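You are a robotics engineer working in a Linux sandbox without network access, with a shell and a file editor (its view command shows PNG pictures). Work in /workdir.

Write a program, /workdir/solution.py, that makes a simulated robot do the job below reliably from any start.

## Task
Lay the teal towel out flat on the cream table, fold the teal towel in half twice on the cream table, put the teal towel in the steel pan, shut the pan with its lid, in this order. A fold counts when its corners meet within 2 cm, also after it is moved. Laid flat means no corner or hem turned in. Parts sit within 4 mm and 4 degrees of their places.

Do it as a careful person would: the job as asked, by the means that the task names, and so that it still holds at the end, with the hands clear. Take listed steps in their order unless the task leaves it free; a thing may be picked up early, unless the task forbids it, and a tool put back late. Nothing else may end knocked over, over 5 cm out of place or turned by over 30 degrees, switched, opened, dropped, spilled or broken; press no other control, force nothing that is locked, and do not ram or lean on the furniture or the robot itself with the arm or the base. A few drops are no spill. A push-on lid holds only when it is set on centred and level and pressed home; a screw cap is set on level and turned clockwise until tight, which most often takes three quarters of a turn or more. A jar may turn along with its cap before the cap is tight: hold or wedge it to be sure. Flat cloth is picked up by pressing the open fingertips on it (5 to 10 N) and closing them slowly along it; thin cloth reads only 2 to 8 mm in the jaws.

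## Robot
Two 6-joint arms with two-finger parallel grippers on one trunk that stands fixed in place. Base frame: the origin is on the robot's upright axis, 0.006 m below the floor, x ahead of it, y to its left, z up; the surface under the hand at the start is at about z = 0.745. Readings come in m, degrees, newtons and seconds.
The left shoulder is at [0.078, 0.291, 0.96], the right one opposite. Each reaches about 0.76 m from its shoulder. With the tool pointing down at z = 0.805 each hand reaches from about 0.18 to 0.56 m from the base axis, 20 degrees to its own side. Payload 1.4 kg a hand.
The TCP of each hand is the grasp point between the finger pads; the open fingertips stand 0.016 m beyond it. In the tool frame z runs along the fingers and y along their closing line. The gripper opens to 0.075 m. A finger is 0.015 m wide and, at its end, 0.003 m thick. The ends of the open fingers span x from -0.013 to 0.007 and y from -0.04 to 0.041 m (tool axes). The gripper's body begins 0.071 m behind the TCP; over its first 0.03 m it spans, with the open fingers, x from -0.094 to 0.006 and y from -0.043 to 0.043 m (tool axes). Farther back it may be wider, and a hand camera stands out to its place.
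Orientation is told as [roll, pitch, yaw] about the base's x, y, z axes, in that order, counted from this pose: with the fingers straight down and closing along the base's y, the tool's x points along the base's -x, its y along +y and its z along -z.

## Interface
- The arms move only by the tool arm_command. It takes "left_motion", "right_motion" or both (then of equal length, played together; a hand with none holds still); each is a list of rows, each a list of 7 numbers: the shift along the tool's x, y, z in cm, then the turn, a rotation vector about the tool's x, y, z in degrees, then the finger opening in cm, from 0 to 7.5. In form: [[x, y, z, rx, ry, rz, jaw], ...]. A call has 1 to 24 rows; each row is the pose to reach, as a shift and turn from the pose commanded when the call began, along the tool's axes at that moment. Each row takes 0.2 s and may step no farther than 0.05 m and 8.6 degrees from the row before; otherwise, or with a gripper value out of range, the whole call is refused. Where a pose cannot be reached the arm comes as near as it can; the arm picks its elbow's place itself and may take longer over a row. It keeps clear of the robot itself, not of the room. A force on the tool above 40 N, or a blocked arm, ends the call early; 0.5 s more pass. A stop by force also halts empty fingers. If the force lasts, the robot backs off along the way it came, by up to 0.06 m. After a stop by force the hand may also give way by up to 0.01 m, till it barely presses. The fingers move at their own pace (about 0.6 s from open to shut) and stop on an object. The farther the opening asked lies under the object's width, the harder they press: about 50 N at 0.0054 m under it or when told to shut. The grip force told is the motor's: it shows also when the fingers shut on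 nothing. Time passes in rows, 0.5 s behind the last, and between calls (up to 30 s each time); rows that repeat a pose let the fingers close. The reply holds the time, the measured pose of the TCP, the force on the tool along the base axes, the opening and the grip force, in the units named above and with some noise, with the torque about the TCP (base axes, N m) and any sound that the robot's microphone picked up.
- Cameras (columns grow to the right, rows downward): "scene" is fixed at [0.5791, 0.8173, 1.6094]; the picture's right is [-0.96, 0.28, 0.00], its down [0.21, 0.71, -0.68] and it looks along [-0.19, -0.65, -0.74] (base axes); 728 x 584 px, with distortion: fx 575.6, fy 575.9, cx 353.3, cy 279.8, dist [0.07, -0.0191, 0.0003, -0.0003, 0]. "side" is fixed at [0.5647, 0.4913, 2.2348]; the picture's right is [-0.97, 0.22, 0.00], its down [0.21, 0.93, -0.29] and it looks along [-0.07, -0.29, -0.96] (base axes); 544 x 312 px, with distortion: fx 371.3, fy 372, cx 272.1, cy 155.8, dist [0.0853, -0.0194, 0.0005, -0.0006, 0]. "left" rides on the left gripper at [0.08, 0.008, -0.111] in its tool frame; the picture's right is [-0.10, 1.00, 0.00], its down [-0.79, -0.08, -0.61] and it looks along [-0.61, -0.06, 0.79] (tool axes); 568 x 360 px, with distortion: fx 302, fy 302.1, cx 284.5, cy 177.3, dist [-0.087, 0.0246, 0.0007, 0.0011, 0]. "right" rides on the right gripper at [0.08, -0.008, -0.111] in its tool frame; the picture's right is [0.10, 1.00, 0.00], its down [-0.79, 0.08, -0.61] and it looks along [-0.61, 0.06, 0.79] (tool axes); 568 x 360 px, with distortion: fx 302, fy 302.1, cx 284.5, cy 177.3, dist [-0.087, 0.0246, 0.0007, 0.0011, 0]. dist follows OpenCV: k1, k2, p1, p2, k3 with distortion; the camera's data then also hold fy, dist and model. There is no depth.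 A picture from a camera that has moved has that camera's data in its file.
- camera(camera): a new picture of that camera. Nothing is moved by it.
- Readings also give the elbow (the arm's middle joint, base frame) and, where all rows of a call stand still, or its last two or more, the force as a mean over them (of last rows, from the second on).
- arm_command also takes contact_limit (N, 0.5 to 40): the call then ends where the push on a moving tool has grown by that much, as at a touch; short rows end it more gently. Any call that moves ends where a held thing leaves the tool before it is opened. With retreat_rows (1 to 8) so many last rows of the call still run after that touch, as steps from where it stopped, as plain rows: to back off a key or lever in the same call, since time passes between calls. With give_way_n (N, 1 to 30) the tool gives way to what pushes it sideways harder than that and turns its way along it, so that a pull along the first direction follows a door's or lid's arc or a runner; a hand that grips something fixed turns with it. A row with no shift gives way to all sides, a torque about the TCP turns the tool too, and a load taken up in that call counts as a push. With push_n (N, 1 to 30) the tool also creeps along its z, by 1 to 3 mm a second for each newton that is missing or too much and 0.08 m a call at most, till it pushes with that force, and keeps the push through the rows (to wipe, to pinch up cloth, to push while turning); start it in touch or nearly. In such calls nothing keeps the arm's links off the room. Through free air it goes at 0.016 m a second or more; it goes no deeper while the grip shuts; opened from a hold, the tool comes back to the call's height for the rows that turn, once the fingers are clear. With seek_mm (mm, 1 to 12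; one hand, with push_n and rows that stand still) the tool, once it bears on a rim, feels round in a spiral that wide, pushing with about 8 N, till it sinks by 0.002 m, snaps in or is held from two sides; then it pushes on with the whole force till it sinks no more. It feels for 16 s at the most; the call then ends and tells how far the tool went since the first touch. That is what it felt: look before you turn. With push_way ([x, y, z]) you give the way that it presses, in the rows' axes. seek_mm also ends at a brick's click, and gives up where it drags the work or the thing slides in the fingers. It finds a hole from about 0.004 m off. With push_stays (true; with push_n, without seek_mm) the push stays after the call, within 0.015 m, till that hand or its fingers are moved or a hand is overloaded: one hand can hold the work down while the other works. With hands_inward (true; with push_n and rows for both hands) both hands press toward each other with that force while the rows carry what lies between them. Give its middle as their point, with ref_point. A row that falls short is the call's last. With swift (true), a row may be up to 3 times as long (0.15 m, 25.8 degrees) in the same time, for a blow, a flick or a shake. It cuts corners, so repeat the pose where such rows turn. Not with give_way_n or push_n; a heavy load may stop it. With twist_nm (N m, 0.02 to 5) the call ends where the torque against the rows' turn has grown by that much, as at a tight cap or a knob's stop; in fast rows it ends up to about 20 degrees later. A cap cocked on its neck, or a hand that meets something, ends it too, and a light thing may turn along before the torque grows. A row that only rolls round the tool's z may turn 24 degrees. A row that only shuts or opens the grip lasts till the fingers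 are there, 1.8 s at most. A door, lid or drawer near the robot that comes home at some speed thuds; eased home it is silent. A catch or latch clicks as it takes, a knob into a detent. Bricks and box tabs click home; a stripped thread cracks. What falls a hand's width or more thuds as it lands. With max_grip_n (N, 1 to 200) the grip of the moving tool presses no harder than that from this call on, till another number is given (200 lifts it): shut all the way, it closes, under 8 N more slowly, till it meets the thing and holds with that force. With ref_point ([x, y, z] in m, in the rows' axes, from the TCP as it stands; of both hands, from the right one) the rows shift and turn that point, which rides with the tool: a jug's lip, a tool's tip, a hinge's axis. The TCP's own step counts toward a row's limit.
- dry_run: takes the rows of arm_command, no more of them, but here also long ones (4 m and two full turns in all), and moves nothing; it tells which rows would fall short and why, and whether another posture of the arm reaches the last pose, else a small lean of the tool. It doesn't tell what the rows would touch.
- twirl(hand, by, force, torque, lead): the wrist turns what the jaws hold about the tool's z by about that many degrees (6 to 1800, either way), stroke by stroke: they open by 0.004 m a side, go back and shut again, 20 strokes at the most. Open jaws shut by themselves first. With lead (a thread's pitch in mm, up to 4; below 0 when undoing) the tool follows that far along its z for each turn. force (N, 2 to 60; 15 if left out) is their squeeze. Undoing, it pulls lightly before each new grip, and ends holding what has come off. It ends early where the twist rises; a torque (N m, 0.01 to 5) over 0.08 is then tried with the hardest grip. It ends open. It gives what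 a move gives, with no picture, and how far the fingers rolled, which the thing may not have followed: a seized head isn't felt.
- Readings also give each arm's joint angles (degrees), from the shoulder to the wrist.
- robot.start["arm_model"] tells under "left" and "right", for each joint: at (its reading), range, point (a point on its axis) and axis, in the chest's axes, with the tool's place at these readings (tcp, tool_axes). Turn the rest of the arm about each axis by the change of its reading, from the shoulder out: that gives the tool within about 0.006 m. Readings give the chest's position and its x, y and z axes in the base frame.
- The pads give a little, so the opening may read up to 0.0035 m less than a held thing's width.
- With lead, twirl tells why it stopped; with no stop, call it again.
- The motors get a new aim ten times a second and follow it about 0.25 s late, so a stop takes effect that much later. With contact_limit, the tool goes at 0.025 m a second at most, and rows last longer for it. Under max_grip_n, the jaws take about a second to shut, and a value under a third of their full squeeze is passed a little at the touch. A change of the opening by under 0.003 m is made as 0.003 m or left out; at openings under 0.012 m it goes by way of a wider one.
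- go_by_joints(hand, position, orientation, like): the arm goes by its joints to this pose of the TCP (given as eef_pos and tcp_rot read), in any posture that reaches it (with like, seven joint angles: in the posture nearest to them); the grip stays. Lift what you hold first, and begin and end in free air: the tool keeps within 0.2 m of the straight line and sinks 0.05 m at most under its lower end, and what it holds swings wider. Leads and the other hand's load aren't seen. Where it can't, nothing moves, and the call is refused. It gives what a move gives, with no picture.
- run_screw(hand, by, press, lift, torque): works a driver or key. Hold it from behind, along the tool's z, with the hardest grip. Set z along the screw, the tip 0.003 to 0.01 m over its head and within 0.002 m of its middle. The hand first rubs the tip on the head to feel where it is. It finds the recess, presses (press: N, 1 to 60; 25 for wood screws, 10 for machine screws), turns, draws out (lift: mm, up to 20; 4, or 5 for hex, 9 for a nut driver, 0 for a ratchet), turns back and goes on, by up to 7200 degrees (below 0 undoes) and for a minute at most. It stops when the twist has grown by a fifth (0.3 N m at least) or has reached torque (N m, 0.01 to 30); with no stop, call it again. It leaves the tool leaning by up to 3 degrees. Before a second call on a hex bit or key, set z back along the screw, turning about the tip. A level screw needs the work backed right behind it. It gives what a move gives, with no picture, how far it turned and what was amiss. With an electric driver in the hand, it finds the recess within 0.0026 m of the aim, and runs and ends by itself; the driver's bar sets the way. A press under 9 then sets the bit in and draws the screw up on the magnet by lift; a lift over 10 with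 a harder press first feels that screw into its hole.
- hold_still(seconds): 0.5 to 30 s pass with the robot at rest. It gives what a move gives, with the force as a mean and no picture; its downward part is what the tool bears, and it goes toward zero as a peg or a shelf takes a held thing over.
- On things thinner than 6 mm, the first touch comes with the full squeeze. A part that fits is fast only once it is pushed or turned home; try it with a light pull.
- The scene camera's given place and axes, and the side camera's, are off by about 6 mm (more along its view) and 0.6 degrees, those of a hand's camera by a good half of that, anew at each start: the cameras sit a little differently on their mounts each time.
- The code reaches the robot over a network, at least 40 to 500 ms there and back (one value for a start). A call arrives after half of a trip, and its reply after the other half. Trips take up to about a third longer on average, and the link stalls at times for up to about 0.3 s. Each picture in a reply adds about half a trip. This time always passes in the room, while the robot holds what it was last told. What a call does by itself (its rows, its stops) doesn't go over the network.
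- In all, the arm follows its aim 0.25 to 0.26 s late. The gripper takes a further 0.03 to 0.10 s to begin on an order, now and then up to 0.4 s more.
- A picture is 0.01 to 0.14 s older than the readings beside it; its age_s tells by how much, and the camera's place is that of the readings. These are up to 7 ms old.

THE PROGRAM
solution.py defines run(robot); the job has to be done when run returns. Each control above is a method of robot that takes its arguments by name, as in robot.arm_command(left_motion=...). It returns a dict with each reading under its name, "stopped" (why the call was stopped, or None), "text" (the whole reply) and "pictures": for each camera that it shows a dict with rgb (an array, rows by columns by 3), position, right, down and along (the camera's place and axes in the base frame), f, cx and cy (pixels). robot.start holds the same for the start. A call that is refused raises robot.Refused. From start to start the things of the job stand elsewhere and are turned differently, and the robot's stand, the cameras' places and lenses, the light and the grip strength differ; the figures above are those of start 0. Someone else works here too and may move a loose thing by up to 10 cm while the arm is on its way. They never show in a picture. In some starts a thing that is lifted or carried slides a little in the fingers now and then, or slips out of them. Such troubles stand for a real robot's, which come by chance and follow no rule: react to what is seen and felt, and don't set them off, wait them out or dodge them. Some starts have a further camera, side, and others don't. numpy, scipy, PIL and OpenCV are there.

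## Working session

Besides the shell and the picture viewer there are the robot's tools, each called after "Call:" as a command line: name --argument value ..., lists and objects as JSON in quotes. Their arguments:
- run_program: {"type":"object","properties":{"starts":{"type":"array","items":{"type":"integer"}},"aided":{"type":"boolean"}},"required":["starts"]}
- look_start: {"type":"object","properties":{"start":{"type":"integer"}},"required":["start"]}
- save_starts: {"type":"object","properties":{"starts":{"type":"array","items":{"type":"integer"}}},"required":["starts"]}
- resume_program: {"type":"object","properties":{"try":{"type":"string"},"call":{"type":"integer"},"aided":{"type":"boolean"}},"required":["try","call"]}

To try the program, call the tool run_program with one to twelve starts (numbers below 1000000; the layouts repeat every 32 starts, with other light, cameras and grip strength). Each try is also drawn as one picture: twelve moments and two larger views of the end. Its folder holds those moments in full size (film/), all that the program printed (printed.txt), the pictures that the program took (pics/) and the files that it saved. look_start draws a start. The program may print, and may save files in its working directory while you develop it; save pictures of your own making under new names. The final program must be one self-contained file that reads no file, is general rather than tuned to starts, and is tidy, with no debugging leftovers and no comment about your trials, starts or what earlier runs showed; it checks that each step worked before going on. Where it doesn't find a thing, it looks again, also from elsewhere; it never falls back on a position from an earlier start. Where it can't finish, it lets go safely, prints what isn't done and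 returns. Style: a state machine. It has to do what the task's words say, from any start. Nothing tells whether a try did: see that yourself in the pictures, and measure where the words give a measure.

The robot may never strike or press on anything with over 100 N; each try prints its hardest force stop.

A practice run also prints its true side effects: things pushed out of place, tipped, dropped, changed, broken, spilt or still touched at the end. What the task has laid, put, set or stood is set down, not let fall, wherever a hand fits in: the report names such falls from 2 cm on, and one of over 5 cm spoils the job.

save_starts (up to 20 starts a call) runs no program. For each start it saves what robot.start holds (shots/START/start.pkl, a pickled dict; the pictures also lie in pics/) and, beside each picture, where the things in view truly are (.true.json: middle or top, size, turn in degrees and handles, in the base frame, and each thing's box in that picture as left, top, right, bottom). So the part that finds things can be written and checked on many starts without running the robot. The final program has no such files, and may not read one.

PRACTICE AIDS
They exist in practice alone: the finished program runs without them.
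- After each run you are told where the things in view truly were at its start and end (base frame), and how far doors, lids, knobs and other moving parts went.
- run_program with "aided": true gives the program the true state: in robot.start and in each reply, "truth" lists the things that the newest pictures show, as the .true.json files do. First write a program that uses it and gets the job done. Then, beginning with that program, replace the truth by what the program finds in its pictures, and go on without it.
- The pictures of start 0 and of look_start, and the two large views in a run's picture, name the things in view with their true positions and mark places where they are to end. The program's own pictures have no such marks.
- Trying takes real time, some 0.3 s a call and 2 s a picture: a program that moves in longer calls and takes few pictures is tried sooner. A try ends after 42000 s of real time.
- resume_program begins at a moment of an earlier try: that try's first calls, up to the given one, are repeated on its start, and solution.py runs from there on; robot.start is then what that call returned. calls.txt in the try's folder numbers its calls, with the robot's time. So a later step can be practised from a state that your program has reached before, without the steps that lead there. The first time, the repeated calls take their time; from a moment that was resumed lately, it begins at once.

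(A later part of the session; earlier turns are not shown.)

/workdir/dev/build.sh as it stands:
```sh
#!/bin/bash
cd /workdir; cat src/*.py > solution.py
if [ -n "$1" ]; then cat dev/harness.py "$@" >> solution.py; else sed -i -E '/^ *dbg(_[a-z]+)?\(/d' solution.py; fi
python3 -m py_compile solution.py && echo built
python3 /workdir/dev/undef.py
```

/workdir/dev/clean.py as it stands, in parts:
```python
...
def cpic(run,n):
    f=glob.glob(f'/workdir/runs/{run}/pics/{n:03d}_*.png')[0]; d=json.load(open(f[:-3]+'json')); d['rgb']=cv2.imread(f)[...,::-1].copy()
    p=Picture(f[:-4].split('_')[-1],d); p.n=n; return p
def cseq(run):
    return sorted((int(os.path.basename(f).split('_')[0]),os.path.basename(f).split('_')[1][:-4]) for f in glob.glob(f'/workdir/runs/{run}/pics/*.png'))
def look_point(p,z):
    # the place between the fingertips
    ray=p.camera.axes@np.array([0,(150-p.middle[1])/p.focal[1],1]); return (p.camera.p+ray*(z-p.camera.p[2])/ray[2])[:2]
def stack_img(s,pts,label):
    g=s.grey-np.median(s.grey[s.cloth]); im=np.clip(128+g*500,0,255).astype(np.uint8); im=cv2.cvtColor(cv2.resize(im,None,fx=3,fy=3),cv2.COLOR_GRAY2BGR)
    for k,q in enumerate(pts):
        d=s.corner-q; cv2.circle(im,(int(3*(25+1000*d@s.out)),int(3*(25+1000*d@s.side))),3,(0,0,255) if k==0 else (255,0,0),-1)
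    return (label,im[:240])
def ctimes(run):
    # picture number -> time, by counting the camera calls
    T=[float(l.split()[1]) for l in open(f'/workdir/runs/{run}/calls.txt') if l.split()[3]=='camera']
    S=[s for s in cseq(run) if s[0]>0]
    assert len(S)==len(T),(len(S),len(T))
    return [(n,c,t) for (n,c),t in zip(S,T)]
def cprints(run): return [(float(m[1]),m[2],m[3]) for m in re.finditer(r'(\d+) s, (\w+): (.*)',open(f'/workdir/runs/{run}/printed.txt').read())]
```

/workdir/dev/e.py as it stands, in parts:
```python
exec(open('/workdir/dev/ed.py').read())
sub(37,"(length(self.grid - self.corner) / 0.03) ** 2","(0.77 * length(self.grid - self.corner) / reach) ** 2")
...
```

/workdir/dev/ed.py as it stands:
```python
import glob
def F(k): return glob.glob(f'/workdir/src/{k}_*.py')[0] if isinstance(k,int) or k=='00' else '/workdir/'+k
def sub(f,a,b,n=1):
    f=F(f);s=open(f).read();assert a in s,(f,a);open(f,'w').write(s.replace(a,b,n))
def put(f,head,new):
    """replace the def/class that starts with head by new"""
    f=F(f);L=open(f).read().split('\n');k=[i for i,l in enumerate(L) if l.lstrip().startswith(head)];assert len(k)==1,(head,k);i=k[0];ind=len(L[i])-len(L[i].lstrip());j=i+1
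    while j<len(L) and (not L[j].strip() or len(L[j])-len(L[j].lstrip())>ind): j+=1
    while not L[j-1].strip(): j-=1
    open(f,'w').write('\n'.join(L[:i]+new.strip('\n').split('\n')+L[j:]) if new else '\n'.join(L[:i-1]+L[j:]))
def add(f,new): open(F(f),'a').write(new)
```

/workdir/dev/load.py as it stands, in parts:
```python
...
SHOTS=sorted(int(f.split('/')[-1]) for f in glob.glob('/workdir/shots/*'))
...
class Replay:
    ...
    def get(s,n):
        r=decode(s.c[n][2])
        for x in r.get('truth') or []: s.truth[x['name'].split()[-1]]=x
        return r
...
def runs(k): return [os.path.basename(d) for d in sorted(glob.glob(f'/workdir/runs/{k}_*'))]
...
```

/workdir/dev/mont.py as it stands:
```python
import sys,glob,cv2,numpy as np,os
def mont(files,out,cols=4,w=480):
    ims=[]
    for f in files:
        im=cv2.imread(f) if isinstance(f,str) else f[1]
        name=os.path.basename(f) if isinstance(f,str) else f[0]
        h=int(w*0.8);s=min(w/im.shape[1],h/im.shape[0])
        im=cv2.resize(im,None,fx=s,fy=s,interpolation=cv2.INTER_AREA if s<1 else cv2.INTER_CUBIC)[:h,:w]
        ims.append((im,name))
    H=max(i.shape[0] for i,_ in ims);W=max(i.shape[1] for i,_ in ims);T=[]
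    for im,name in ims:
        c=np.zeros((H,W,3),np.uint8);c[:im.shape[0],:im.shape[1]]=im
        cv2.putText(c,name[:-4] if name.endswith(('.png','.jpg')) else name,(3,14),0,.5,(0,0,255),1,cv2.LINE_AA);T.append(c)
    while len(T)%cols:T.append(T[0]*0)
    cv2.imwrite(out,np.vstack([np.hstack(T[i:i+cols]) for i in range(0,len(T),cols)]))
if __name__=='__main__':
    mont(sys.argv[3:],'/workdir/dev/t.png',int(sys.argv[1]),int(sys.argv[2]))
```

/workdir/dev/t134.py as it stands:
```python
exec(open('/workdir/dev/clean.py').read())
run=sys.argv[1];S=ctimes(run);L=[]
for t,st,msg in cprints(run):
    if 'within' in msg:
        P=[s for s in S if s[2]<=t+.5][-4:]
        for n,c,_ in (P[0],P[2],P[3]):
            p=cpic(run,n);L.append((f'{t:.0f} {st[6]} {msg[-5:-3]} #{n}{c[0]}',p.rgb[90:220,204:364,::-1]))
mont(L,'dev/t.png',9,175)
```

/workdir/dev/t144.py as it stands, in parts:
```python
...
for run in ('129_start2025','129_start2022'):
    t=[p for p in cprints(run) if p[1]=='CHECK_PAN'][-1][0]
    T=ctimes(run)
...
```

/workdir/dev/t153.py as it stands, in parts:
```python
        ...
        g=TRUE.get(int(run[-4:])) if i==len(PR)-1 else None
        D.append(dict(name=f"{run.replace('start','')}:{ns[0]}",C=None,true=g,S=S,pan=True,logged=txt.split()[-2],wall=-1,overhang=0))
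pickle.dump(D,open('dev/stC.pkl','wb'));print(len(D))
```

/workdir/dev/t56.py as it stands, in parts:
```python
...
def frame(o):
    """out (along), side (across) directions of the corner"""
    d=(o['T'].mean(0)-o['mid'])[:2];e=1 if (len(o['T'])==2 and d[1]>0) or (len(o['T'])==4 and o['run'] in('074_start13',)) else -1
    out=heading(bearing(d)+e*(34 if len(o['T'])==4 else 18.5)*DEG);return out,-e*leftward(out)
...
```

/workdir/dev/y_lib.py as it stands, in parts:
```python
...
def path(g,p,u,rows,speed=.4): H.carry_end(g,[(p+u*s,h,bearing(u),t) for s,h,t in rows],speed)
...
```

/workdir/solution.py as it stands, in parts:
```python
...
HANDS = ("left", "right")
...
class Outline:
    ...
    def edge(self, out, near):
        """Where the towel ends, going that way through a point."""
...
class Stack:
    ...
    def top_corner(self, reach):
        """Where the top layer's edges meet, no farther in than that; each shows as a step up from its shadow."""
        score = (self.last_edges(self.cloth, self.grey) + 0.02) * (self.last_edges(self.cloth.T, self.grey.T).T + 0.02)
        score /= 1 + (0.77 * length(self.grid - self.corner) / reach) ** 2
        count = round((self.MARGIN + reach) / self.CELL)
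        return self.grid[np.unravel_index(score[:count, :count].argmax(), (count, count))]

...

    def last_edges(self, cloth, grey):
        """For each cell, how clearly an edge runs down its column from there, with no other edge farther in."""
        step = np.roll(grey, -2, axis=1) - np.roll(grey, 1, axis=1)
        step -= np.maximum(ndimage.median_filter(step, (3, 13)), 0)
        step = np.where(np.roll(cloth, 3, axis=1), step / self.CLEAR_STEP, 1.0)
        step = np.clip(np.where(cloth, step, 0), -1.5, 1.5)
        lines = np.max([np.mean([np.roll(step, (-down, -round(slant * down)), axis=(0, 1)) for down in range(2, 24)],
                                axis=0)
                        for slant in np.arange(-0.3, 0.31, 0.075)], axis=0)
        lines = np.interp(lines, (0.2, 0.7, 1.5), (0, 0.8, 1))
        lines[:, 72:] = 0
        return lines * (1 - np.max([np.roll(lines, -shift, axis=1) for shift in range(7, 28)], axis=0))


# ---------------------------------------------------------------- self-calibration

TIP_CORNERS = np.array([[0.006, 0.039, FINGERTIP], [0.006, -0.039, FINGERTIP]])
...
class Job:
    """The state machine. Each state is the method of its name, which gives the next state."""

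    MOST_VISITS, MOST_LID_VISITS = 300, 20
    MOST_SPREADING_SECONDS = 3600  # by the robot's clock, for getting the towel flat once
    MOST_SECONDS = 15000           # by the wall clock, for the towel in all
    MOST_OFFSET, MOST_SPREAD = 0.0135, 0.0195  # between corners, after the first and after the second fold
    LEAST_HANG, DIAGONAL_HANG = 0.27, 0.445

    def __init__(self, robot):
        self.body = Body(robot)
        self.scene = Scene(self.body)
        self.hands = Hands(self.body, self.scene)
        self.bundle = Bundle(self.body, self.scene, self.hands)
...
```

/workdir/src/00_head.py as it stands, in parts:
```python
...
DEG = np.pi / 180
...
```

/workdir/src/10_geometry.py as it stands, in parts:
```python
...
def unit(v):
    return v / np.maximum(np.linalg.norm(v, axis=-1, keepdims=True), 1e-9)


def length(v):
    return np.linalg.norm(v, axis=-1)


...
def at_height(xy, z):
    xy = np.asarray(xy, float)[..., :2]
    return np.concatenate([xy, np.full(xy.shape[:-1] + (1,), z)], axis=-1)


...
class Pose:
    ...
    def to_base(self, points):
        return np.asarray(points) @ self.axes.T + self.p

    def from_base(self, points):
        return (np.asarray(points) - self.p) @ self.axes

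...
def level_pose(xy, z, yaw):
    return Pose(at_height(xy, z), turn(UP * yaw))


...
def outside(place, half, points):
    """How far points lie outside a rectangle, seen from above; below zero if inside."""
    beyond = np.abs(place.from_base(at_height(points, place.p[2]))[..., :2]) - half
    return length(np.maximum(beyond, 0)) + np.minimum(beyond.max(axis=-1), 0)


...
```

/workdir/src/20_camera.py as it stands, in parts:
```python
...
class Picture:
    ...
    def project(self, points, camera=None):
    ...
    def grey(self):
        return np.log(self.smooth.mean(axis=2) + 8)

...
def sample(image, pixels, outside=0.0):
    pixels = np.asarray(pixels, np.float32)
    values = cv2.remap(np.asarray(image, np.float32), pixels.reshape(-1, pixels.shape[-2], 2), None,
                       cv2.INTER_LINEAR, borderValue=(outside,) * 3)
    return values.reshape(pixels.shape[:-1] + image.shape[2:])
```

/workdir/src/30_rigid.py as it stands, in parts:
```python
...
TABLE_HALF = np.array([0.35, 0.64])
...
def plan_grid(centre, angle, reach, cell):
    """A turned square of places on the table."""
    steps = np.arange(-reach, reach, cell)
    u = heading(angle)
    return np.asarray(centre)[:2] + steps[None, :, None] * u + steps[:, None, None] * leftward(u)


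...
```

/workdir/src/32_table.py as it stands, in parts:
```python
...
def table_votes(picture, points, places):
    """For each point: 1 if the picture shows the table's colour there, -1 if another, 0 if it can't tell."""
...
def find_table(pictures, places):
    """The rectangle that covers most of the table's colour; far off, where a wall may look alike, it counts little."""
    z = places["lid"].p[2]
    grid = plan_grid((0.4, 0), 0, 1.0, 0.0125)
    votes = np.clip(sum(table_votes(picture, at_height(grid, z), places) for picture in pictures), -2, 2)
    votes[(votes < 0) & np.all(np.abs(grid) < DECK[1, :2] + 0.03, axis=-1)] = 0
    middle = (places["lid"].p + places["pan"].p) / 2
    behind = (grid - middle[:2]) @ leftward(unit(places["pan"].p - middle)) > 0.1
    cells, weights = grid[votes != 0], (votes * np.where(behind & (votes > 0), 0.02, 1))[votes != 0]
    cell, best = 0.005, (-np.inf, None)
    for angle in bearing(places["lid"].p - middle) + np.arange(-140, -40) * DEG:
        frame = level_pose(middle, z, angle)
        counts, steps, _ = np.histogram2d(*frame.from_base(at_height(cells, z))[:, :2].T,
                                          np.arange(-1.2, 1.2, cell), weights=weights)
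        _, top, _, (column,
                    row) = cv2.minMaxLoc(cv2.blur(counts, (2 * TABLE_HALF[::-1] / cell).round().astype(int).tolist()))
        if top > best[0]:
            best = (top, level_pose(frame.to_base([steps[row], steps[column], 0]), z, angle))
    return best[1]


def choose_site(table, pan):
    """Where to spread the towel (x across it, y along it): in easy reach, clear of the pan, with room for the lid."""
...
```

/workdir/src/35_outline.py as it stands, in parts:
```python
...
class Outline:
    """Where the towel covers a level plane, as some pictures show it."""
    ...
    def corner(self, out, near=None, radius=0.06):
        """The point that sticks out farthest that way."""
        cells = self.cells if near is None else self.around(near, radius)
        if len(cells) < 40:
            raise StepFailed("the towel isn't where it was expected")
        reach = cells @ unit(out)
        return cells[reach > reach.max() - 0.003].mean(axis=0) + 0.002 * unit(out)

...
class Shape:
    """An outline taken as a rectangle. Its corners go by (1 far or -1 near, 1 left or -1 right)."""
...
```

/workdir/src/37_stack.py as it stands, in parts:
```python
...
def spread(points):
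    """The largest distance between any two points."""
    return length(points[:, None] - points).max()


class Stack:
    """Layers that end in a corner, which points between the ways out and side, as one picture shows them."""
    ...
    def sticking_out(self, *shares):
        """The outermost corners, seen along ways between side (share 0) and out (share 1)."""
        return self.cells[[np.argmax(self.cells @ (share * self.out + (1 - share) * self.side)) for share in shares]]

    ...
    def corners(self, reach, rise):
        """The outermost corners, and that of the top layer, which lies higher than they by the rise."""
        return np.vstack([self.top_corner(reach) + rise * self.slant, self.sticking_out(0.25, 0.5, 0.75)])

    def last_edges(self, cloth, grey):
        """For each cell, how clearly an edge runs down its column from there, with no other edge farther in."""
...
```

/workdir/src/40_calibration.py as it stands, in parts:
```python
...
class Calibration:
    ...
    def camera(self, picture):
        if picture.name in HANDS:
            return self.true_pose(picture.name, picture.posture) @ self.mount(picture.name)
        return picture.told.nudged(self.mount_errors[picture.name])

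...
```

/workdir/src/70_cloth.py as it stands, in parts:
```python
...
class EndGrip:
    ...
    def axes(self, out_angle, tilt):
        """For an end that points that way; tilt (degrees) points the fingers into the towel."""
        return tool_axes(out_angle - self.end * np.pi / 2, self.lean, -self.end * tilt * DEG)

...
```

```bash
cd /workdir; cat > dev/t148.py <<'EOF'
exec(open('/workdir/dev/clean.py').read())
run='129_start2029'
S=[s for s in cseq(run) if 4<s[0]<43];print(S)
P=[cpic(run,n) for n,c in S]
places=dict(lid=level_pose((.207,.462),.738,24*DEG),pan=level_pose((.645,-.089),.738,147*DEG))
t=find_table(P,places);print(t.p,t.yaw/DEG)
s=choose_site(t,level_pose((.609,-.1),.738,147*DEG));print(s.p,s.yaw/DEG)
grid = plan_grid((0.4, 0), 0, 1.0, 0.0125)
V=[table_votes(p, at_height(grid, .738), places) for p in P]
L=[]
for name,votes in [('all',np.clip(sum(V),-2,2))]+[(str(s),2*v) for s,v in zip(S,V)]:
    im=cv2.cvtColor((128+60*votes).astype(np.uint8),cv2.COLOR_GRAY2BGR)
    im[np.abs(outside(t,TABLE_HALF,grid))<.007]=(0,0,255);im[np.abs(outside(level_pose((.456,.194),.738,32*DEG),TABLE_HALF,grid))<.007]=(0,255,0)
    L+=[(name,cv2.resize(im,None,fx=2,fy=2,interpolation=0))]
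mont(L,'dev/t.png',6,220)
EOF
python3 dev/t148.py; python3 - <<'EOF'
exec(open('/workdir/dev/load.py').read())
O=[]
for s in SHOTS:
    try:t={x['name'].split()[-1]:x for x in json.load(open(f'/workdir/shots/{s}/pics/000_scene.true.json'))['things']}
    except Exception as e: continue
    if not O: print(t['table'],t['lid'])
    if not all(k in t for k in ('table','lid','pan')): continue
    g=lambda x:np.array(x.get('centre') or x.get('middle') or x.get('top'))[:2]
    O.append(length(g(t['table'])-(g(t['lid'])+g(t['pan']))/2))
print(len(O),np.sort(O))
EOF
for f in dev/t15[4-7].py; do echo == $f; head -c 1200 $f; done; ls -la /tmp/*.pkl 2>/dev/null
```

```text
[(5, 'scene'), (7, 'left'), (10, 'left'), (12, 'left'), (15, 'left'), (17, 'left'), (21, 'left'), (24, 'left'), (26, 'right'), (29, 'right'), (31, 'right'), (33, 'right'), (36, 'right'), (39, 'right'), (41, 'right')]
[ 1.544 -1.024  0.738] -3.5181678571265755
[ 0.55  -0.26   0.738] -10.0
{'name': 'cream table', 'top': [0.546, 0.077, 0.745], 'size': [1.28, 0.7], 'yaw': -91.0} {'name': 'clear pan lid', 'centre': [0.457, 0.4, 0.765], 'size': [0.23, 0.3, 0.04], 'yaw': -9.0, 'tilt': 0, 'foot_top_z': [0.745, 0.785], 'box': [282, 360, 452, 555]}
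112 [0.013 0.013 0.013 0.019 0.02  0.021 0.021 0.021 0.021 0.021 0.021 0.021 0.024 0.024 0.024 0.026 0.027 0.027 0.027 0.027 0.027 0.027 0.027 0.027 0.029 0.029 0.029 0.031 0.032 0.032 0.033 0.033 0.033
 0.033 0.033 0.033 0.036 0.036 0.036 0.036 0.036 0.037 0.037 0.051 0.051 0.051 0.051 0.051 0.051 0.051 0.054 0.054 0.054 0.054 0.054 0.054 0.055 0.055 0.055 0.057 0.062 0.062 0.062 0.062 0.063 0.063
 0.063 0.063 0.063 0.063 0.065 0.065 0.065 0.065 0.065 0.065 0.065 0.066 0.066 0.066 0.066 0.066 0.066 0.066 0.073 0.073 0.073 0.078 0.078 0.078 0.091 0.091 0.091 0.092 0.092 0.093 0.11  0.11  0.11
 0.111 0.112 0.112 0.112 0.118 0.119 0.119 0.121 0.121 0.121 0.134 0.134 0.134]
== dev/t154.py
exec(open('/workdir/dev/clean.py').read())
def mk(d): s=Stack.__new__(Stack);s.__dict__=d;return s
D=sum((pickle.load(open(f'dev/st{x}.pkl','rb')) for x in 'ABC'),[])
def raw_lines(self,cloth,grey):
    step = np.roll(grey, -2, axis=1) - np.roll(grey, 1, axis=1)
    step -= np.maximum(ndimage.median_filter(step, (3, 13)), 0)
    step = np.where(np.roll(cloth, 3, axis=1), step / self.CLEAR_STEP, 1.0)
    step = np.clip(np.where(cloth, step, 0), -1.5, 1.5)
    return [np.max([np.mean([np.roll(step, (-down, -round(slant * down)), axis=(0, 1)) for down in range(2, n)],axis=0) for slant in np.arange(-0.3, 0.31, 0.075)], axis=0) for n in (24,32)]
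for d in D:
    if d['C'] is not None: d['true']=1000*spread(d['C'][:,:2])
    for s in d['S']:
        o=mk(s);s['A']=raw_lines(o,o.cloth,o.grey);s['B']=raw_lines(o,o.cloth.T,o.grey.T);s['st']=o.sticking_out(.25,.5,.75);s['notch']=o.notch();del s['cells']
pickle.dump(D,open('dev/stD.pkl','wb'))
== dev/t155.py
exec(open('/workdir/dev/clean.py').read())
def mk(d): s=Stack.__new__(Stack);s.__dict__=d;return s
D=pickle.load(open('dev/stD.pkl','rb'))
def last(l,sup):
    L=np.interp(l,(0.2,0.7,1.5),(0,0.8,1));L[:,72:]=0
    Q=np.interp(l,*sup);Q[:,72:]=0
    return L*(1-np.max([np.roll(Q,-k,axis=1) for k in range(7,28)],axis=0))
OLD=((0.2,0.7,1.5),(0,0.8,1))
def top(s,prior=.03,sup=OLD,k=0):
    sc=(last(s['A'][k],sup)+.02)*(last(s['B'][k],sup).T+.02)/(1+(length(s['grid']-s['corner'])/prior)**2)
    return s['grid'][np.unravel_index(sc[:70,:70].argmax(),(70,70))]
def gaps(d,**kw): return [1000*spread(np.vstack([top(s,**kw)+.01*s['slant'],s['st']])) for s in d['S']]
if __name__=='__main__':
  K=[d for d in D if d['true']];t=np.array([d['true'] for d in K]);pan=np.array([d['pan'] for d in K])
  for k in (0,1):
   for sup in (OLD,((.35,.7,1.5),(0,.8,1)),((.45,.8,1.5),(0,.85,1))):
    for prior in (.03,.045,.07):
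        G=np.array([gaps(d,prior=prior,sup=sup,k=k) for d in K]);g=np.median(G,1);e=g-t;E=G-t[:,None]
        print(k,sup[0][0],prior,f"mean {e.mean():.1f} mad {np.abs(e).mean():.2f} single under6 {(E<-6).sum()} over6 {(E>6).sum()} | med under6 {(e<-6).sum()} over6 {(e>6).sum()} | FA {(== dev/t156.py
__name__='x';exec(open('/workdir/dev/t155.py').read())
L=[]
for d in sorted([d for d in D if d['pan']],key=lambda d:d['true'] or 99):
    a,b=gaps(d),gaps(d,prior=.06);s=d['S'][1]
    C='' if d['C'] is None else np.round(1000*(d['C'][:,:2]-d['C'][:,:2].mean(0))@np.c_[s['side'],s['out']]).astype(int).tolist()
    print(d['name'],d['true'] and round(d['true']),'log',d['logged'],np.int_(a),np.int_(b),'w',round(1000*d['wall']) if d['wall']>-1 else '','oh',d['overhang'] and round(1000*d['overhang']),'sl',round(100*spread(np.array([s['slant'] for s in d['S']]))),C)
    if d['true'] and (d['true']>20.5 and np.median(b)<19 or d['true']<18 and np.median(b)>19) or abs(np.median(a)-np.median(b))>3:
        s=d['S'][np.argsort(b)[1]];lab,im=stack_img(mk(s),[top(s,prior=.06),*s['st']],f"{d['name']} {d['true'] or 0:.0f} {np.median(b):.0f}");L.append((lab,im))
mont(L,'dev/t.png',5,300)
== dev/t157.py
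__name__='x';exec(open('/workdir/dev/t155.py').read())
exec(open('dev/t154.py').read().split("for d in D:")[0].split("'ABC'),[])")[1])
P=[cpic('125_start2014',n) for n in (808,810,812)]
for a in (-9,-6,-3,0,3,6,9):
  for z in (.74,.752):
    side=heading(a*DEG);out=-leftward(side);S=[]
    for p in P:
        o=Stack(p,z,look_point(p,z),out,side,.08);s=o.__dict__;s['A']=raw_lines(o,o.cloth,o.grey);s['B']=raw_lines(o,o.cloth.T,o.grey.T);s['st']=o.sticking_out(.25,.5,.75);S.append(s)
    print(a,z,*[np.int_(gaps({'S':S},prior=pr,k=k)) for k in (0,1) for pr in (.03,.05,.07,.1)])
```

View /workdir/dev/t.png

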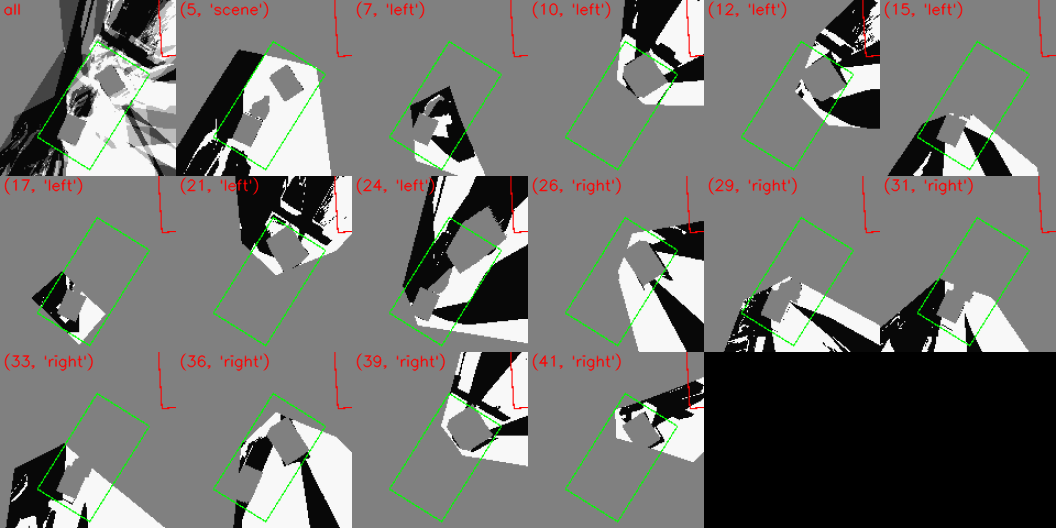

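```bash
cd /workdir; python3 - <<'EOF'
exec(open('/workdir/dev/ed.py').read())
sub(32,'''    """The rectangle that covers most of the table's colour; far off, where a wall may look alike, it counts little."""
''','''    """The rectangle under the lid and the pan that covers most of the table's colour.

    Far off, where a wall may look alike, that colour counts little.
    """
''')
sub(32,'''        _, top, _, (column,
                    row) = cv2.minMaxLoc(cv2.blur(counts, (2 * TABLE_HALF[::-1] / cell).round().astype(int).tolist()))
        if top > best[0]:
            best = (top, level_pose(frame.to_base([steps[row], steps[column], 0]), z, angle))
''','''        leeway = TABLE_HALF - 0.07 - np.abs(frame.from_base(places["lid"].p)[:2])
        scores = np.where(np.outer(*(np.abs(steps[:-1]) < leeway[:, None])),
                          cv2.blur(counts, (2 * TABLE_HALF[::-1] / cell).round().astype(int).tolist()), -np.inf)
        row, column = np.unravel_index(scores.argmax(), scores.shape)
        if scores[row, column] > best[0]:
            best = (scores[row, column], level_pose(frame.to_base([steps[row], steps[column], 0]), z, angle))
''')
EOF
cat > dev/t160.py <<'EOF'
exec(open('/workdir/dev/clean.py').read())
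new=find_table;exec(open('/workdir/dev/src_129/32_table.py').read());old=find_table
T={2022:((.543,.015,.734,-87),(.47,-.426,12),(.508,.463,-61)),2023:((.479,-.13,.739,-104),(.417,-.47,159),(.438,.25,63)),2024:((.524,.01,.749,-84),(.532,-.296,1),(.536,.353,111)),
2025:((.392,-.294,.732,-138),(.095,-.549,-156),(.614,.031,129)),2026:((.555,-.038,.736,-96),(.393,-.463,-48),(.586,.321,-63)),2027:((.468,-.143,.738,-99),(.409,-.467,40),(.476,.196,-138)),
2028:((.511,-.084,.742,-89),(.502,-.421,-63),(.413,.268,151)),2029:((.456,.194,.738,-58),(.645,-.089,147),(.207,.462,24)),2030:((.637,.024,.742,-87),(.669,-.333,59),(.563,.357,-147)),2031:((.465,-.042,.733,-95),(.446,-.356,-63),(.381,.319,-24))}
for k,(t,p,l) in T.items():
    run=f'129_start{k}';P=[cpic(run,n) for n,c in [s for s in cseq(run) if s[0]>0][1:16]];z=t[2]
    places=dict(lid=level_pose(l[:2],z,l[2]*DEG),pan=level_pose(p[:2],z,p[2]*DEG));o=[]
    for f in (old,new):
        r=f(P,places);o+=[np.round(1000*(r.p[:2]-t[:2])),round(r.yaw/DEG-t[3]-90)]
    print(k,*o,choose_site(r,places['pan']).p,flush=True)
EOF
timeout 150 python3 dev/t160.py
```

```text
2022 [-19.  11.] 1 [-19.  11.] 1 [0.42  0.03  0.734]
2023 [-78.   3.] 27 [-78.   3.] 27 [0.42  0.    0.739]
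2024 [-9. 12.] 0 [-9. 12.] 0 [0.42  0.13  0.749]
2025 [16. -4.] 3 [16. -4.] 3 [ 0.42  -0.22   0.732]
2026 [-6.  6.] 0 [-6.  6.] 0 [0.42  0.02  0.736]
2027 [-25.   3.] 12 [-25.   3.] 12 [0.42  0.    0.738]
2028 [-163.   18.] 23 [-163.   18.] 23 [0.41  0.02  0.742]
2029 [ 1088. -1218.] -36 [ 19. -47.] 0 [0.39  0.22  0.738]
2030 [-2. 14.] -1 [-2. 14.] -1 [0.46  0.1   0.742]
2031 [ 17. -23.] 4 [ 17. -23.] 4 [0.42  0.07  0.733]
```

```bash
cd /workdir; cat > dev/t161.py <<'EOF'
exec(open('/workdir/dev/clean.py').read())
TRUE={2022:24,2023:13,2025:36,2026:10,2028:15,2030:11,2031:16}
D=pickle.load(open('dev/stC.pkl','rb'))
for run in runs(129):
    T=ctimes(run)
    PR=[x for x in cprints(run) if 'within' in x[2]]
    for i,(t,st,txt) in enumerate(PR):
        if int(txt.split()[-2])>21: continue
        pan=st=='CHECK_PAN';allp=[n for n,c,tt in T if tt<t+.6]
        if not pan and cpic(run,allp[-1]).camera.axes[2,2]>-.85: allp=allp[:-1]
        ns=allp[-3:];S=[];z=.754
        try:
            p=cpic(run,allp[-4]);sh=Shape(Outline([p],z,look_point(p,z),.2,True),0)
            for n in ns:
                p=cpic(run,n);near=look_point(p,z);d=near-sh.centre
                side,out=sh.across*np.sign(d@sh.across),sh.along*np.sign(d@sh.along)
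                ol=Outline([p],z,near,.2,True);c=ol.corner(out+side,near,.06)
                S.append(Stack(p,z,c-.02*unit(out+side),out,side,.03).__dict__)
        except StepFailed as e: print(run,t,e);continue
        g=TRUE.get(int(run[-4:])) if i==len(PR)-1 else None
        D.append(dict(name=f"{run.replace('start','')}:{ns[0]}",C=None,true=g,S=S,pan=pan,logged=txt.split()[-2]))
def mk(d): s=Stack.__new__(Stack);s.__dict__=d;return s
for d in D:
    far=[];g=[]
    for s in map(mk,d['S']):
        sc=(s.last_edges(s.cloth,s.grey)*s.last_edges(s.cloth.T,s.grey.T).T)[:70,:70].copy();near=sc[:52,:52].max();sc[:52,:52]=0
        far.append((sc.max(),near));g.append(round(1000*spread(s.corners(.045,.01))))
    d['far']=np.array(far);d['g']=g
pickle.dump(D,open('dev/stE.pkl','wb'))
D.sort(key=lambda d:-np.median(d['far'][:,0]));print(len(D),sum(int(d['logged'])<20 for d in D))
for d in D[:16]: print(d['name'],'pan' if d['pan'] else 'tab','true',d['true'],'log',d['logged'],d['g'],d['far'].T.round(2).tolist())
mont([stack_img(mk(d['S'][1]),[],f"{d['name']} {d['true']} {d['logged']}") for d in D[:15]],'dev/t.png',5,260)
EOF
timeout 150 python3 dev/t161.py
```

```text
84 64
129_2025:631 pan true 36 log 8 [4, 2, 3] [[0.54, 0.65, 0.64], [0.74, 0.72, 0.7]]
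129_2026:1078 tab true None log 12 [11, 11, 10] [[0.59, 0.57, 0.13], [0.87, 0.84, 0.85]]
125_2019:1165 pan true 18.7 log 19 [8, 42, 39] [[0.04, 0.58, 0.56], [0.74, 0.56, 0.59]]
129_2025:589 tab true None log 15 [15, 15, 15] [[0.53, 0.5, 0.35], [0.53, 0.54, 0.51]]
125_2014:808 pan true 27.2 log 14 [30, 28, 28] [[0.48, 0.5, 0.12], [0.77, 0.81, 0.73]]
129_2028:975 tab true None log 18 [20, 18, 18] [[0.29, 0.42, 0.48], [0.7, 0.77, 0.77]]
125_2016:2054 pan true None log 23 [24, 23, 23] [[0.35, 0.4, 0.4], [0.52, 0.57, 0.48]]
129_2026:1852 tab true None log 9 [7, 7, 7] [[0.38, 0.47, 0.26], [0.79, 0.74, 0.76]]
124_2002:373 pan true None log 19 [18, 20, 19] [[0.46, 0.37, 0.18], [0.71, 0.75, 0.58]]
124_2005:776 pan true None log 20 [22, 20, 20] [[0.33, 0.44, 0.34], [0.69, 0.46, 0.67]]
129_2031:770 pan true 16 log 17 [14, 16, 17] [[0.32, 0.24, 0.32], [0.5, 0.53, 0.58]]
129_2026:557 tab true None log 21 [20, 19, 21] [[0.31, 0.41, 0.11], [0.7, 0.72, 0.96]]
129_2031:704 tab true None log 17 [17, 17, 17] [[0.31, 0.42, 0.18], [0.89, 0.87, 0.7]]
129_2028:277 tab true None log 21 [15, 15, 15] [[0.44, 0.29, 0.27], [0.86, 0.75, 0.82]]
125_2016:2658 pan true 18.4 log 18 [18, 18, 18] [[0.27, 0.35, 0.29], [0.78, 0.64, 0.53]]
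125_2014:346 pan true None log 22 [23, 21, 17] [[0.58, 0.08, 0.29], [0.72, 0.69, 0.76]]
```

View /workdir/dev/t.png

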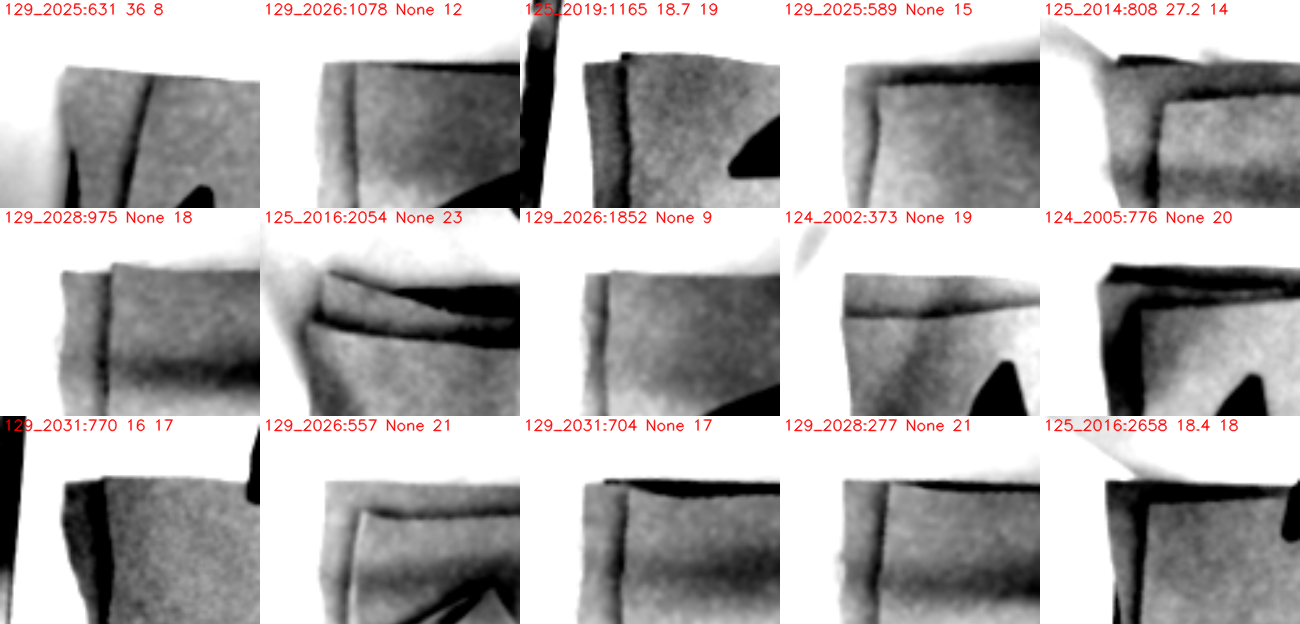

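```bash
cd /workdir; cat > dev/t162.py <<'EOF'
exec(open('/workdir/dev/clean.py').read())
D=pickle.load(open('dev/stE.pkl','rb'))
def mk(d): s=Stack.__new__(Stack);s.__dict__=d;return s
def raw(cloth,grey):
    step = np.roll(grey, -2, axis=1) - np.roll(grey, 1, axis=1)
    step -= np.maximum(ndimage.median_filter(step, (3, 13)), 0)
    step = np.where(np.roll(cloth, 3, axis=1), step / .06, 1.0)
    step = np.clip(np.where(cloth, step, 0), -1.5, 1.5)
    l=np.max([np.mean([np.roll(step, (-down, -round(slant * down)), axis=(0, 1)) for down in range(2, 24)],axis=0) for slant in np.arange(-0.3, 0.31, 0.075)], axis=0)
    l[:,72:]=0;return l
for d in D:
    for s in d['S']: s['A']=raw(s['cloth'],s['grey']);s['B']=raw(s['cloth'].T,s['grey'].T);s['st']=mk(s).sticking_out(.25,.5,.75)
def last(l,th,rows):
    L=np.interp(l,(0.2,0.7,1.5),(0,0.8,1));Q=ndimage.maximum_filter1d(np.interp(l,th,(0,1)),rows,axis=0)
    return L*(1-np.max([np.roll(L if k<28 else Q,-k,axis=1) for k in range(7,46)],axis=0))
def gaps(d,*a):
    o=[]
    for s in d['S']:
        sc=(last(s['A'],*a)+.02)*(last(s['B'],*a).T+.02)/(1+(.77*length(s['grid']-s['corner'])/.045)**2)
        o.append(round(1000*spread(np.vstack([s['grid'][np.unravel_index(sc[:70,:70].argmax(),(70,70))]+.01*s['slant'],s['st']]))))
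    return o
v=lambda g:max(np.median(g),max(g)-4)
for th in ((.8,1.1),(.9,1.2),(1.0,1.25),(1.1,1.3)):
    for rows in (1,15,31):
        print(th,rows,[(d['name'],d['true'],d['g'],g) for d in D for g in [gaps(d,th,rows)] if abs(v(g)-v(d['g']))>1])
EOF
timeout 120 python3 dev/t162.py
```

```text
(0.8, 1.1) 1 [('129_2025:631', 36, [4, 2, 3], [44, 44, 44])]
(0.8, 1.1) 15 [('129_2025:631', 36, [4, 2, 3], [44, 44, 31])]
(0.8, 1.1) 31 [('129_2025:631', 36, [4, 2, 3], [45, 46, 31])]
(0.9, 1.2) 1 [('129_2025:631', 36, [4, 2, 3], [44, 44, 43])]
(0.9, 1.2) 15 [('129_2025:631', 36, [4, 2, 3], [44, 44, 37])]
(0.9, 1.2) 31 [('129_2025:631', 36, [4, 2, 3], [45, 45, 31])]
(1.0, 1.25) 1 [('129_2025:631', 36, [4, 2, 3], [44, 44, 42])]
(1.0, 1.25) 15 [('129_2025:631', 36, [4, 2, 3], [44, 44, 37])]
(1.0, 1.25) 31 [('129_2025:631', 36, [4, 2, 3], [45, 45, 31])]
(1.1, 1.3) 1 [('129_2025:631', 36, [4, 2, 3], [7, 44, 42])]
(1.1, 1.3) 15 [('129_2025:631', 36, [4, 2, 3], [44, 44, 42])]
(1.1, 1.3) 31 [('129_2025:631', 36, [4, 2, 3], [44, 44, 42])]
```

```bash
cd /workdir; python3 - <<'EOF'
exec(open('/workdir/dev/ed.py').read())
sub(37,'''        score = (self.last_edges(self.cloth, self.grey) + 0.02) * (self.last_edges(self.cloth.T, self.grey.T).T + 0.02)
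''','''        score = ((self.last_edges(self.cloth, self.grey, reach) + 0.02)
                 * (self.last_edges(self.cloth.T, self.grey.T, reach).T + 0.02))
''')
sub(37,'''    def last_edges(self, cloth, grey):
        """For each cell, how clearly an edge runs down its column from there, with no other edge farther in."""
''','''    def last_edges(self, cloth, grey, reach):
        """For each cell, how clearly an edge runs down its column from there, with no other edge farther in.

        Far in, where the fingers leave rucks, only a sharp one counts as another edge.
        """
''')
sub(37,'''        lines = np.interp(lines, (0.2, 0.7, 1.5), (0, 0.8, 1))
        lines[:, 72:] = 0
        return lines * (1 - np.max([np.roll(lines, -shift, axis=1) for shift in range(7, 28)], axis=0))
''','''        lines[:, 72:] = 0
        edges, sharp = np.interp(lines, (0.2, 0.7, 1.5), (0, 0.8, 1)), np.interp(lines, (0.9, 1.2), (0, 1))
        others = [np.roll(edges, -shift, axis=1) for shift in range(7, 28)]
        others += [np.roll(sharp, -shift, axis=1) for shift in range(28, round(reach / self.CELL) + 1)]
        return edges * (1 - np.max(others, axis=0))
''')
sub(80,'MOST_SECONDS = 15000 ','MOST_SECONDS = 36000 ')
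EOF
python3 dev/wrap.py; dev/build.sh; cp solution.py dev/solution_final.py; diff dev/solution_129.py solution.py
python3 - <<'EOF'
import sys,pickle;sys.path[:0]=['/workdir','/workdir/dev']
import solution as N, solution_129 as O, numpy as np
D=pickle.load(open('dev/stE.pkl','rb'))
def g(M,s,reach):
    o=M.Stack.__new__(M.Stack);o.__dict__=s;return round(1000*M.spread(o.corners(reach,.01)))
for reach in (.045,.024):
    print(reach,len(D),[(d['name'],a,b) for d in D for a,b in [[[g(M,s,reach) for s in d['S']] for M in (O,N)]] if a!=b])
EOF
sed -i 's/MOST_SECONDS = 36000 /MOST_SECONDS = 330 /' solution.py
```

```text
built
undefined set() set() unused set()
551c551,554
<     """The rectangle that covers most of the table's colour; far off, where a wall may look alike, it counts little."""
---
>     """The rectangle under the lid and the pan that covers most of the table's colour.
> 
>     Far off, where a wall may look alike, that colour counts little.
>     """
564,567c567,572
<         _, top, _, (column,
<                     row) = cv2.minMaxLoc(cv2.blur(counts, (2 * TABLE_HALF[::-1] / cell).round().astype(int).tolist()))
<         if top > best[0]:
<             best = (top, level_pose(frame.to_base([steps[row], steps[column], 0]), z, angle))
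---
>         leeway = TABLE_HALF - 0.07 - np.abs(frame.from_base(places["lid"].p)[:2])
>         scores = np.where(np.outer(*(np.abs(steps[:-1]) < leeway[:, None])),
>                           cv2.blur(counts, (2 * TABLE_HALF[::-1] / cell).round().astype(int).tolist()), -np.inf)
>         row, column = np.unravel_index(scores.argmax(), scores.shape)
>         if scores[row, column] > best[0]:
>             best = (scores[row, column], level_pose(frame.to_base([steps[row], steps[column], 0]), z, angle))
770c775,776
<         score = (self.last_edges(self.cloth, self.grey) + 0.02) * (self.last_edges(self.cloth.T, self.grey.T).T + 0.02)
---
>         score = ((self.last_edges(self.cloth, self.grey, reach) + 0.02)
>                  * (self.last_edges(self.cloth.T, self.grey.T, reach).T + 0.02))
779,780c785,789
<     def last_edges(self, cloth, grey):
<         """For each cell, how clearly an edge runs down its column from there, with no other edge farther in."""
---
>     def last_edges(self, cloth, grey, reach):
>         """For each cell, how clearly an edge runs down its column from there, with no other edge farther in.
> 
>         Far in, where the fingers leave rucks, only a sharp one counts as another edge.
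>         """
788d796
<         lines = np.interp(lines, (0.2, 0.7, 1.5), (0, 0.8, 1))
790c798,801
<         return lines * (1 - np.max([np.roll(lines, -shift, axis=1) for shift in range(7, 28)], axis=0))
---
>         edges, sharp = np.interp(lines, (0.2, 0.7, 1.5), (0, 0.8, 1)), np.interp(lines, (0.9, 1.2), (0, 1))
>         others = [np.roll(edges, -shift, axis=1) for shift in range(7, 28)]
>         others += [np.roll(sharp, -shift, axis=1) for shift in range(28, round(reach / self.CELL) + 1)]
>         return edges * (1 - np.max(others, axis=0))
2252c2263
<     MOST_SECONDS = 15000           # by the wall clock, for the towel in all
---
>     MOST_SECONDS = 36000           # by the wall clock, for the towel in all
0.045 84 [('125_2016:765', [47, 47, 47], [47, 47, 5]), ('129_2025:631', [4, 2, 3], [44, 44, 43])]
0.024 84 []
```

Call:
resume_program --try "129_start2029" --call 1

```text
start 2029: the program crashed; ended at 1 s after 0 calls; force stops 0; side effects: none; picture: runs/130_start2029/film.png
truly, at the start (base frame, m): teal towel middle [0.353, 0.217, 0.761], its own corners [[0.412, 0.307, 0.744], [0.4, 0.16, 0.749], [0.417, 0.211, 0.787], [0.212, 0.268, 0.741]], 26% lying open; cream table top [0.456, 0.194, 0.738], turned -58.0 degrees; steel pan top [0.645, -0.089, 0.742], turned 147.0 degrees; steel pan middle [0.645, -0.089, 0.768], turned 147.0 degrees; clear pan lid middle [0.207, 0.462, 0.758], turned 24.0 degrees
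truly, at the end (base frame, m): teal towel middle [0.353, 0.217, 0.761], its own corners [[0.412, 0.307, 0.744], [0.4, 0.16, 0.749], [0.417, 0.211, 0.787], [0.212, 0.268, 0.741]], 26% lying open; cream table top [0.456, 0.194, 0.738], turned -58.0 degrees; steel pan top [0.645, -0.089, 0.742], turned 147.0 degrees; steel pan middle [0.645, -0.089, 0.768], turned 147.0 degrees; clear pan lid middle [0.207, 0.462, 0.758], turned 24.0 degrees
Traceback (most recent call last):
  File "solution.py", line 2859, in run
    Job(robot).run()
    ~~~^^^^^^^
  File "solution.py", line 2268, in __init__
    self.body = Body(robot)
                ~~~~^^^^^^^
  File "solution.py", line 944, in __init__
    self.lenses = {name: Picture(name, robot.start["pictures"][name]) for name in HANDS + ("scene",)}
                                       ~~~~~~~~~~~~~~~~~~~~~~~^^^^^^
KeyError: 'left'
```

```bash
cd /workdir; cp dev/solution_final.py solution.py; grep -n "robot.start" solution.py; ls -la --time-style=full-iso runs/130_start2029 runs/129_start2029 | head -24
```

```text
940:        self.readings = robot.start
943:        self.rest_joints = {hand: list(robot.start[hand + "_joint angles"]) for hand in HANDS}
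944:        self.lenses = {name: Picture(name, robot.start["pictures"][name]) for name in HANDS + ("scene",)}
runs/129_start2029:
total 1236
drwxr-xr-x   4 agent agent   4096 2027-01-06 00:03:30.822248294 +0000 .
drwxr-xr-x 397 agent agent  16384 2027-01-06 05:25:31.047063188 +0000 ..
-rw-r--r--   1 agent agent  43216 1970-01-01 00:00:00.000000000 +0000 calls.txt
drwxr-xr-x   2 agent agent   4096 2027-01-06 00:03:30.690248288 +0000 film
-rw-r--r--   1 agent agent 995771 1970-01-01 00:00:00.000000000 +0000 film.png
drwxr-xr-x   2 agent agent  36864 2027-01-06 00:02:11.839667828 +0000 pics
-rw-r--r--   1 agent agent   1497 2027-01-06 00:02:11.858244963 +0000 printed.txt
-rw-r--r--   1 agent agent 147544 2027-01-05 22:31:25.575717319 +0000 solution.py

runs/130_start2029:
total 864
drwxr-xr-x   3 agent agent   4096 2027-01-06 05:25:36.159063404 +0000 .
drwxr-xr-x 397 agent agent  16384 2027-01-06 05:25:31.047063188 +0000 ..
-rw-r--r--   1 agent agent     20 1970-01-01 00:00:00.000000000 +0000 calls.txt
drwxr-xr-x   2 agent agent   4096 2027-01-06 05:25:36.151063404 +0000 film
-rw-r--r--   1 agent agent 696873 1970-01-01 00:00:00.000000000 +0000 film.png
-rw-r--r--   1 agent agent    661 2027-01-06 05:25:32.247063239 +0000 printed.txt
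-rw-r--r--   1 agent agent 148125 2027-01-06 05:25:31.056679349 +0000 solution.py
```

```bash
cd /workdir; sed -n 936,950p solution.py; grep -n "lenses" solution.py; sed 's/MOST_SECONDS = 36000 /MOST_SECONDS = 300 /' dev/solution_final.py > solution.py; cat >> solution.py <<'EOF'


def run(robot):
    start = dict(robot.hold_still(seconds=0.5))
    start["pictures"] = {name: robot.camera(camera=name)["pictures"][name] for name in HANDS + ("scene",)}
    robot.start = start
    job = Job(robot)
    job.run()
    print("table", job.scene.table.p, job.scene.table.yaw / DEG, "site", job.site.p)
EOF
```

```text
    EMPTY = 0.0012

    def __init__(self, robot):
        self.robot = robot
        self.readings = robot.start
        self.aim = {hand: self.read_pose(hand) for hand in HANDS}
        self.jaw = {hand: min(self.opening(hand), JAW_OPEN) for hand in HANDS}
        self.rest_joints = {hand: list(robot.start[hand + "_joint angles"]) for hand in HANDS}
        self.lenses = {name: Picture(name, robot.start["pictures"][name]) for name in HANDS + ("scene",)}
        self.calibration = Calibration({hand: self.aim[hand].inverse() @ self.lenses[hand].told for hand in HANDS})

    def read_pose(self, hand):
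        spin = Rotation.from_euler("xyz", self.readings[hand + "_tcp_rot"], degrees=True).as_matrix()
        return Pose(np.array(self.readings[hand + "_eef_pos"], float), spin @ TOOL_DOWN)

944:        self.lenses = {name: Picture(name, robot.start["pictures"][name]) for name in HANDS + ("scene",)}
945:        self.calibration = Calibration({hand: self.aim[hand].inverse() @ self.lenses[hand].told for hand in HANDS})
1154:        camera = self.body.lenses["scene"].told.p
```

Call:
resume_program --try "129_start2029" --call 1

```text
start 2029: the program ran to its end; ended at 218 s after 126 calls; force stops 0; side effects: none; picture: runs/131_start2029/film.png
truly, at the start (base frame, m): teal towel middle [0.353, 0.217, 0.761], its own corners [[0.412, 0.307, 0.744], [0.4, 0.16, 0.749], [0.417, 0.211, 0.787], [0.212, 0.268, 0.741]], 26% lying open; cream table top [0.456, 0.194, 0.738], turned -58.0 degrees; steel pan top [0.645, -0.089, 0.742], turned 147.0 degrees; steel pan middle [0.645, -0.089, 0.768], turned 147.0 degrees; clear pan lid middle [0.207, 0.462, 0.758], turned 24.0 degrees
truly, at the end (base frame, m): teal towel middle [0.33, 0.267, 0.753], its own corners [[0.292, 0.478, 0.741], [0.335, 0.078, 0.755], [0.297, 0.323, 0.743], [0.293, 0.245, 0.795]], 36% lying open; cream table top [0.456, 0.194, 0.738], turned -58.0 degrees; steel pan top [0.611, -0.102, 0.742], turned 147.0 degrees; steel pan middle [0.611, -0.102, 0.768], turned 147.0 degrees; clear pan lid middle [0.341, 0.628, 0.758], turned 90.0 degrees
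Not done: lay the towel out flat and fold it; fold it again; put it in the pan; shut the pan
table [0.45697571 0.17287302 0.73914469] 32.52056712200759 site [0.38       0.25       0.73914469]
```

```bash
cd /workdir; cp dev/solution_final.py solution.py
```

```text
(no output)
```

```bash
cd /workdir; python3 dev/t134.py 129_start2024; cp dev/t.png dev/t1.png; cat > dev/t163.py <<'EOF'
# the overview pictures of the inspections (scene picture followed by a left and a right view), cropped to the towel
exec(open('/workdir/dev/clean.py').read())
run=sys.argv[1];T=ctimes(run);L=[]
for i,(n,c,t) in enumerate(T[:-2]):
    if c=='scene' and T[i+1][1]=='left' and T[i+2][1]=='right' and T[i+1][2]-t>.8:
        p=cpic(run,n);g=plan_grid((.42,float(sys.argv[2])),0,.3,.003)
        im=sample(p.rgb,p.project(at_height(g,.75))).astype(np.uint8)
        L.append((f'{t:.0f}',im[...,::-1].copy()))
print(len(L));mont(L,sys.argv[3],10,160)
EOF
python3 dev/t163.py 129_start2024 .1 dev/t.png; python3 dev/t163.py 129_start2027 -.03 dev/t2.png
```

```text
70
49
```

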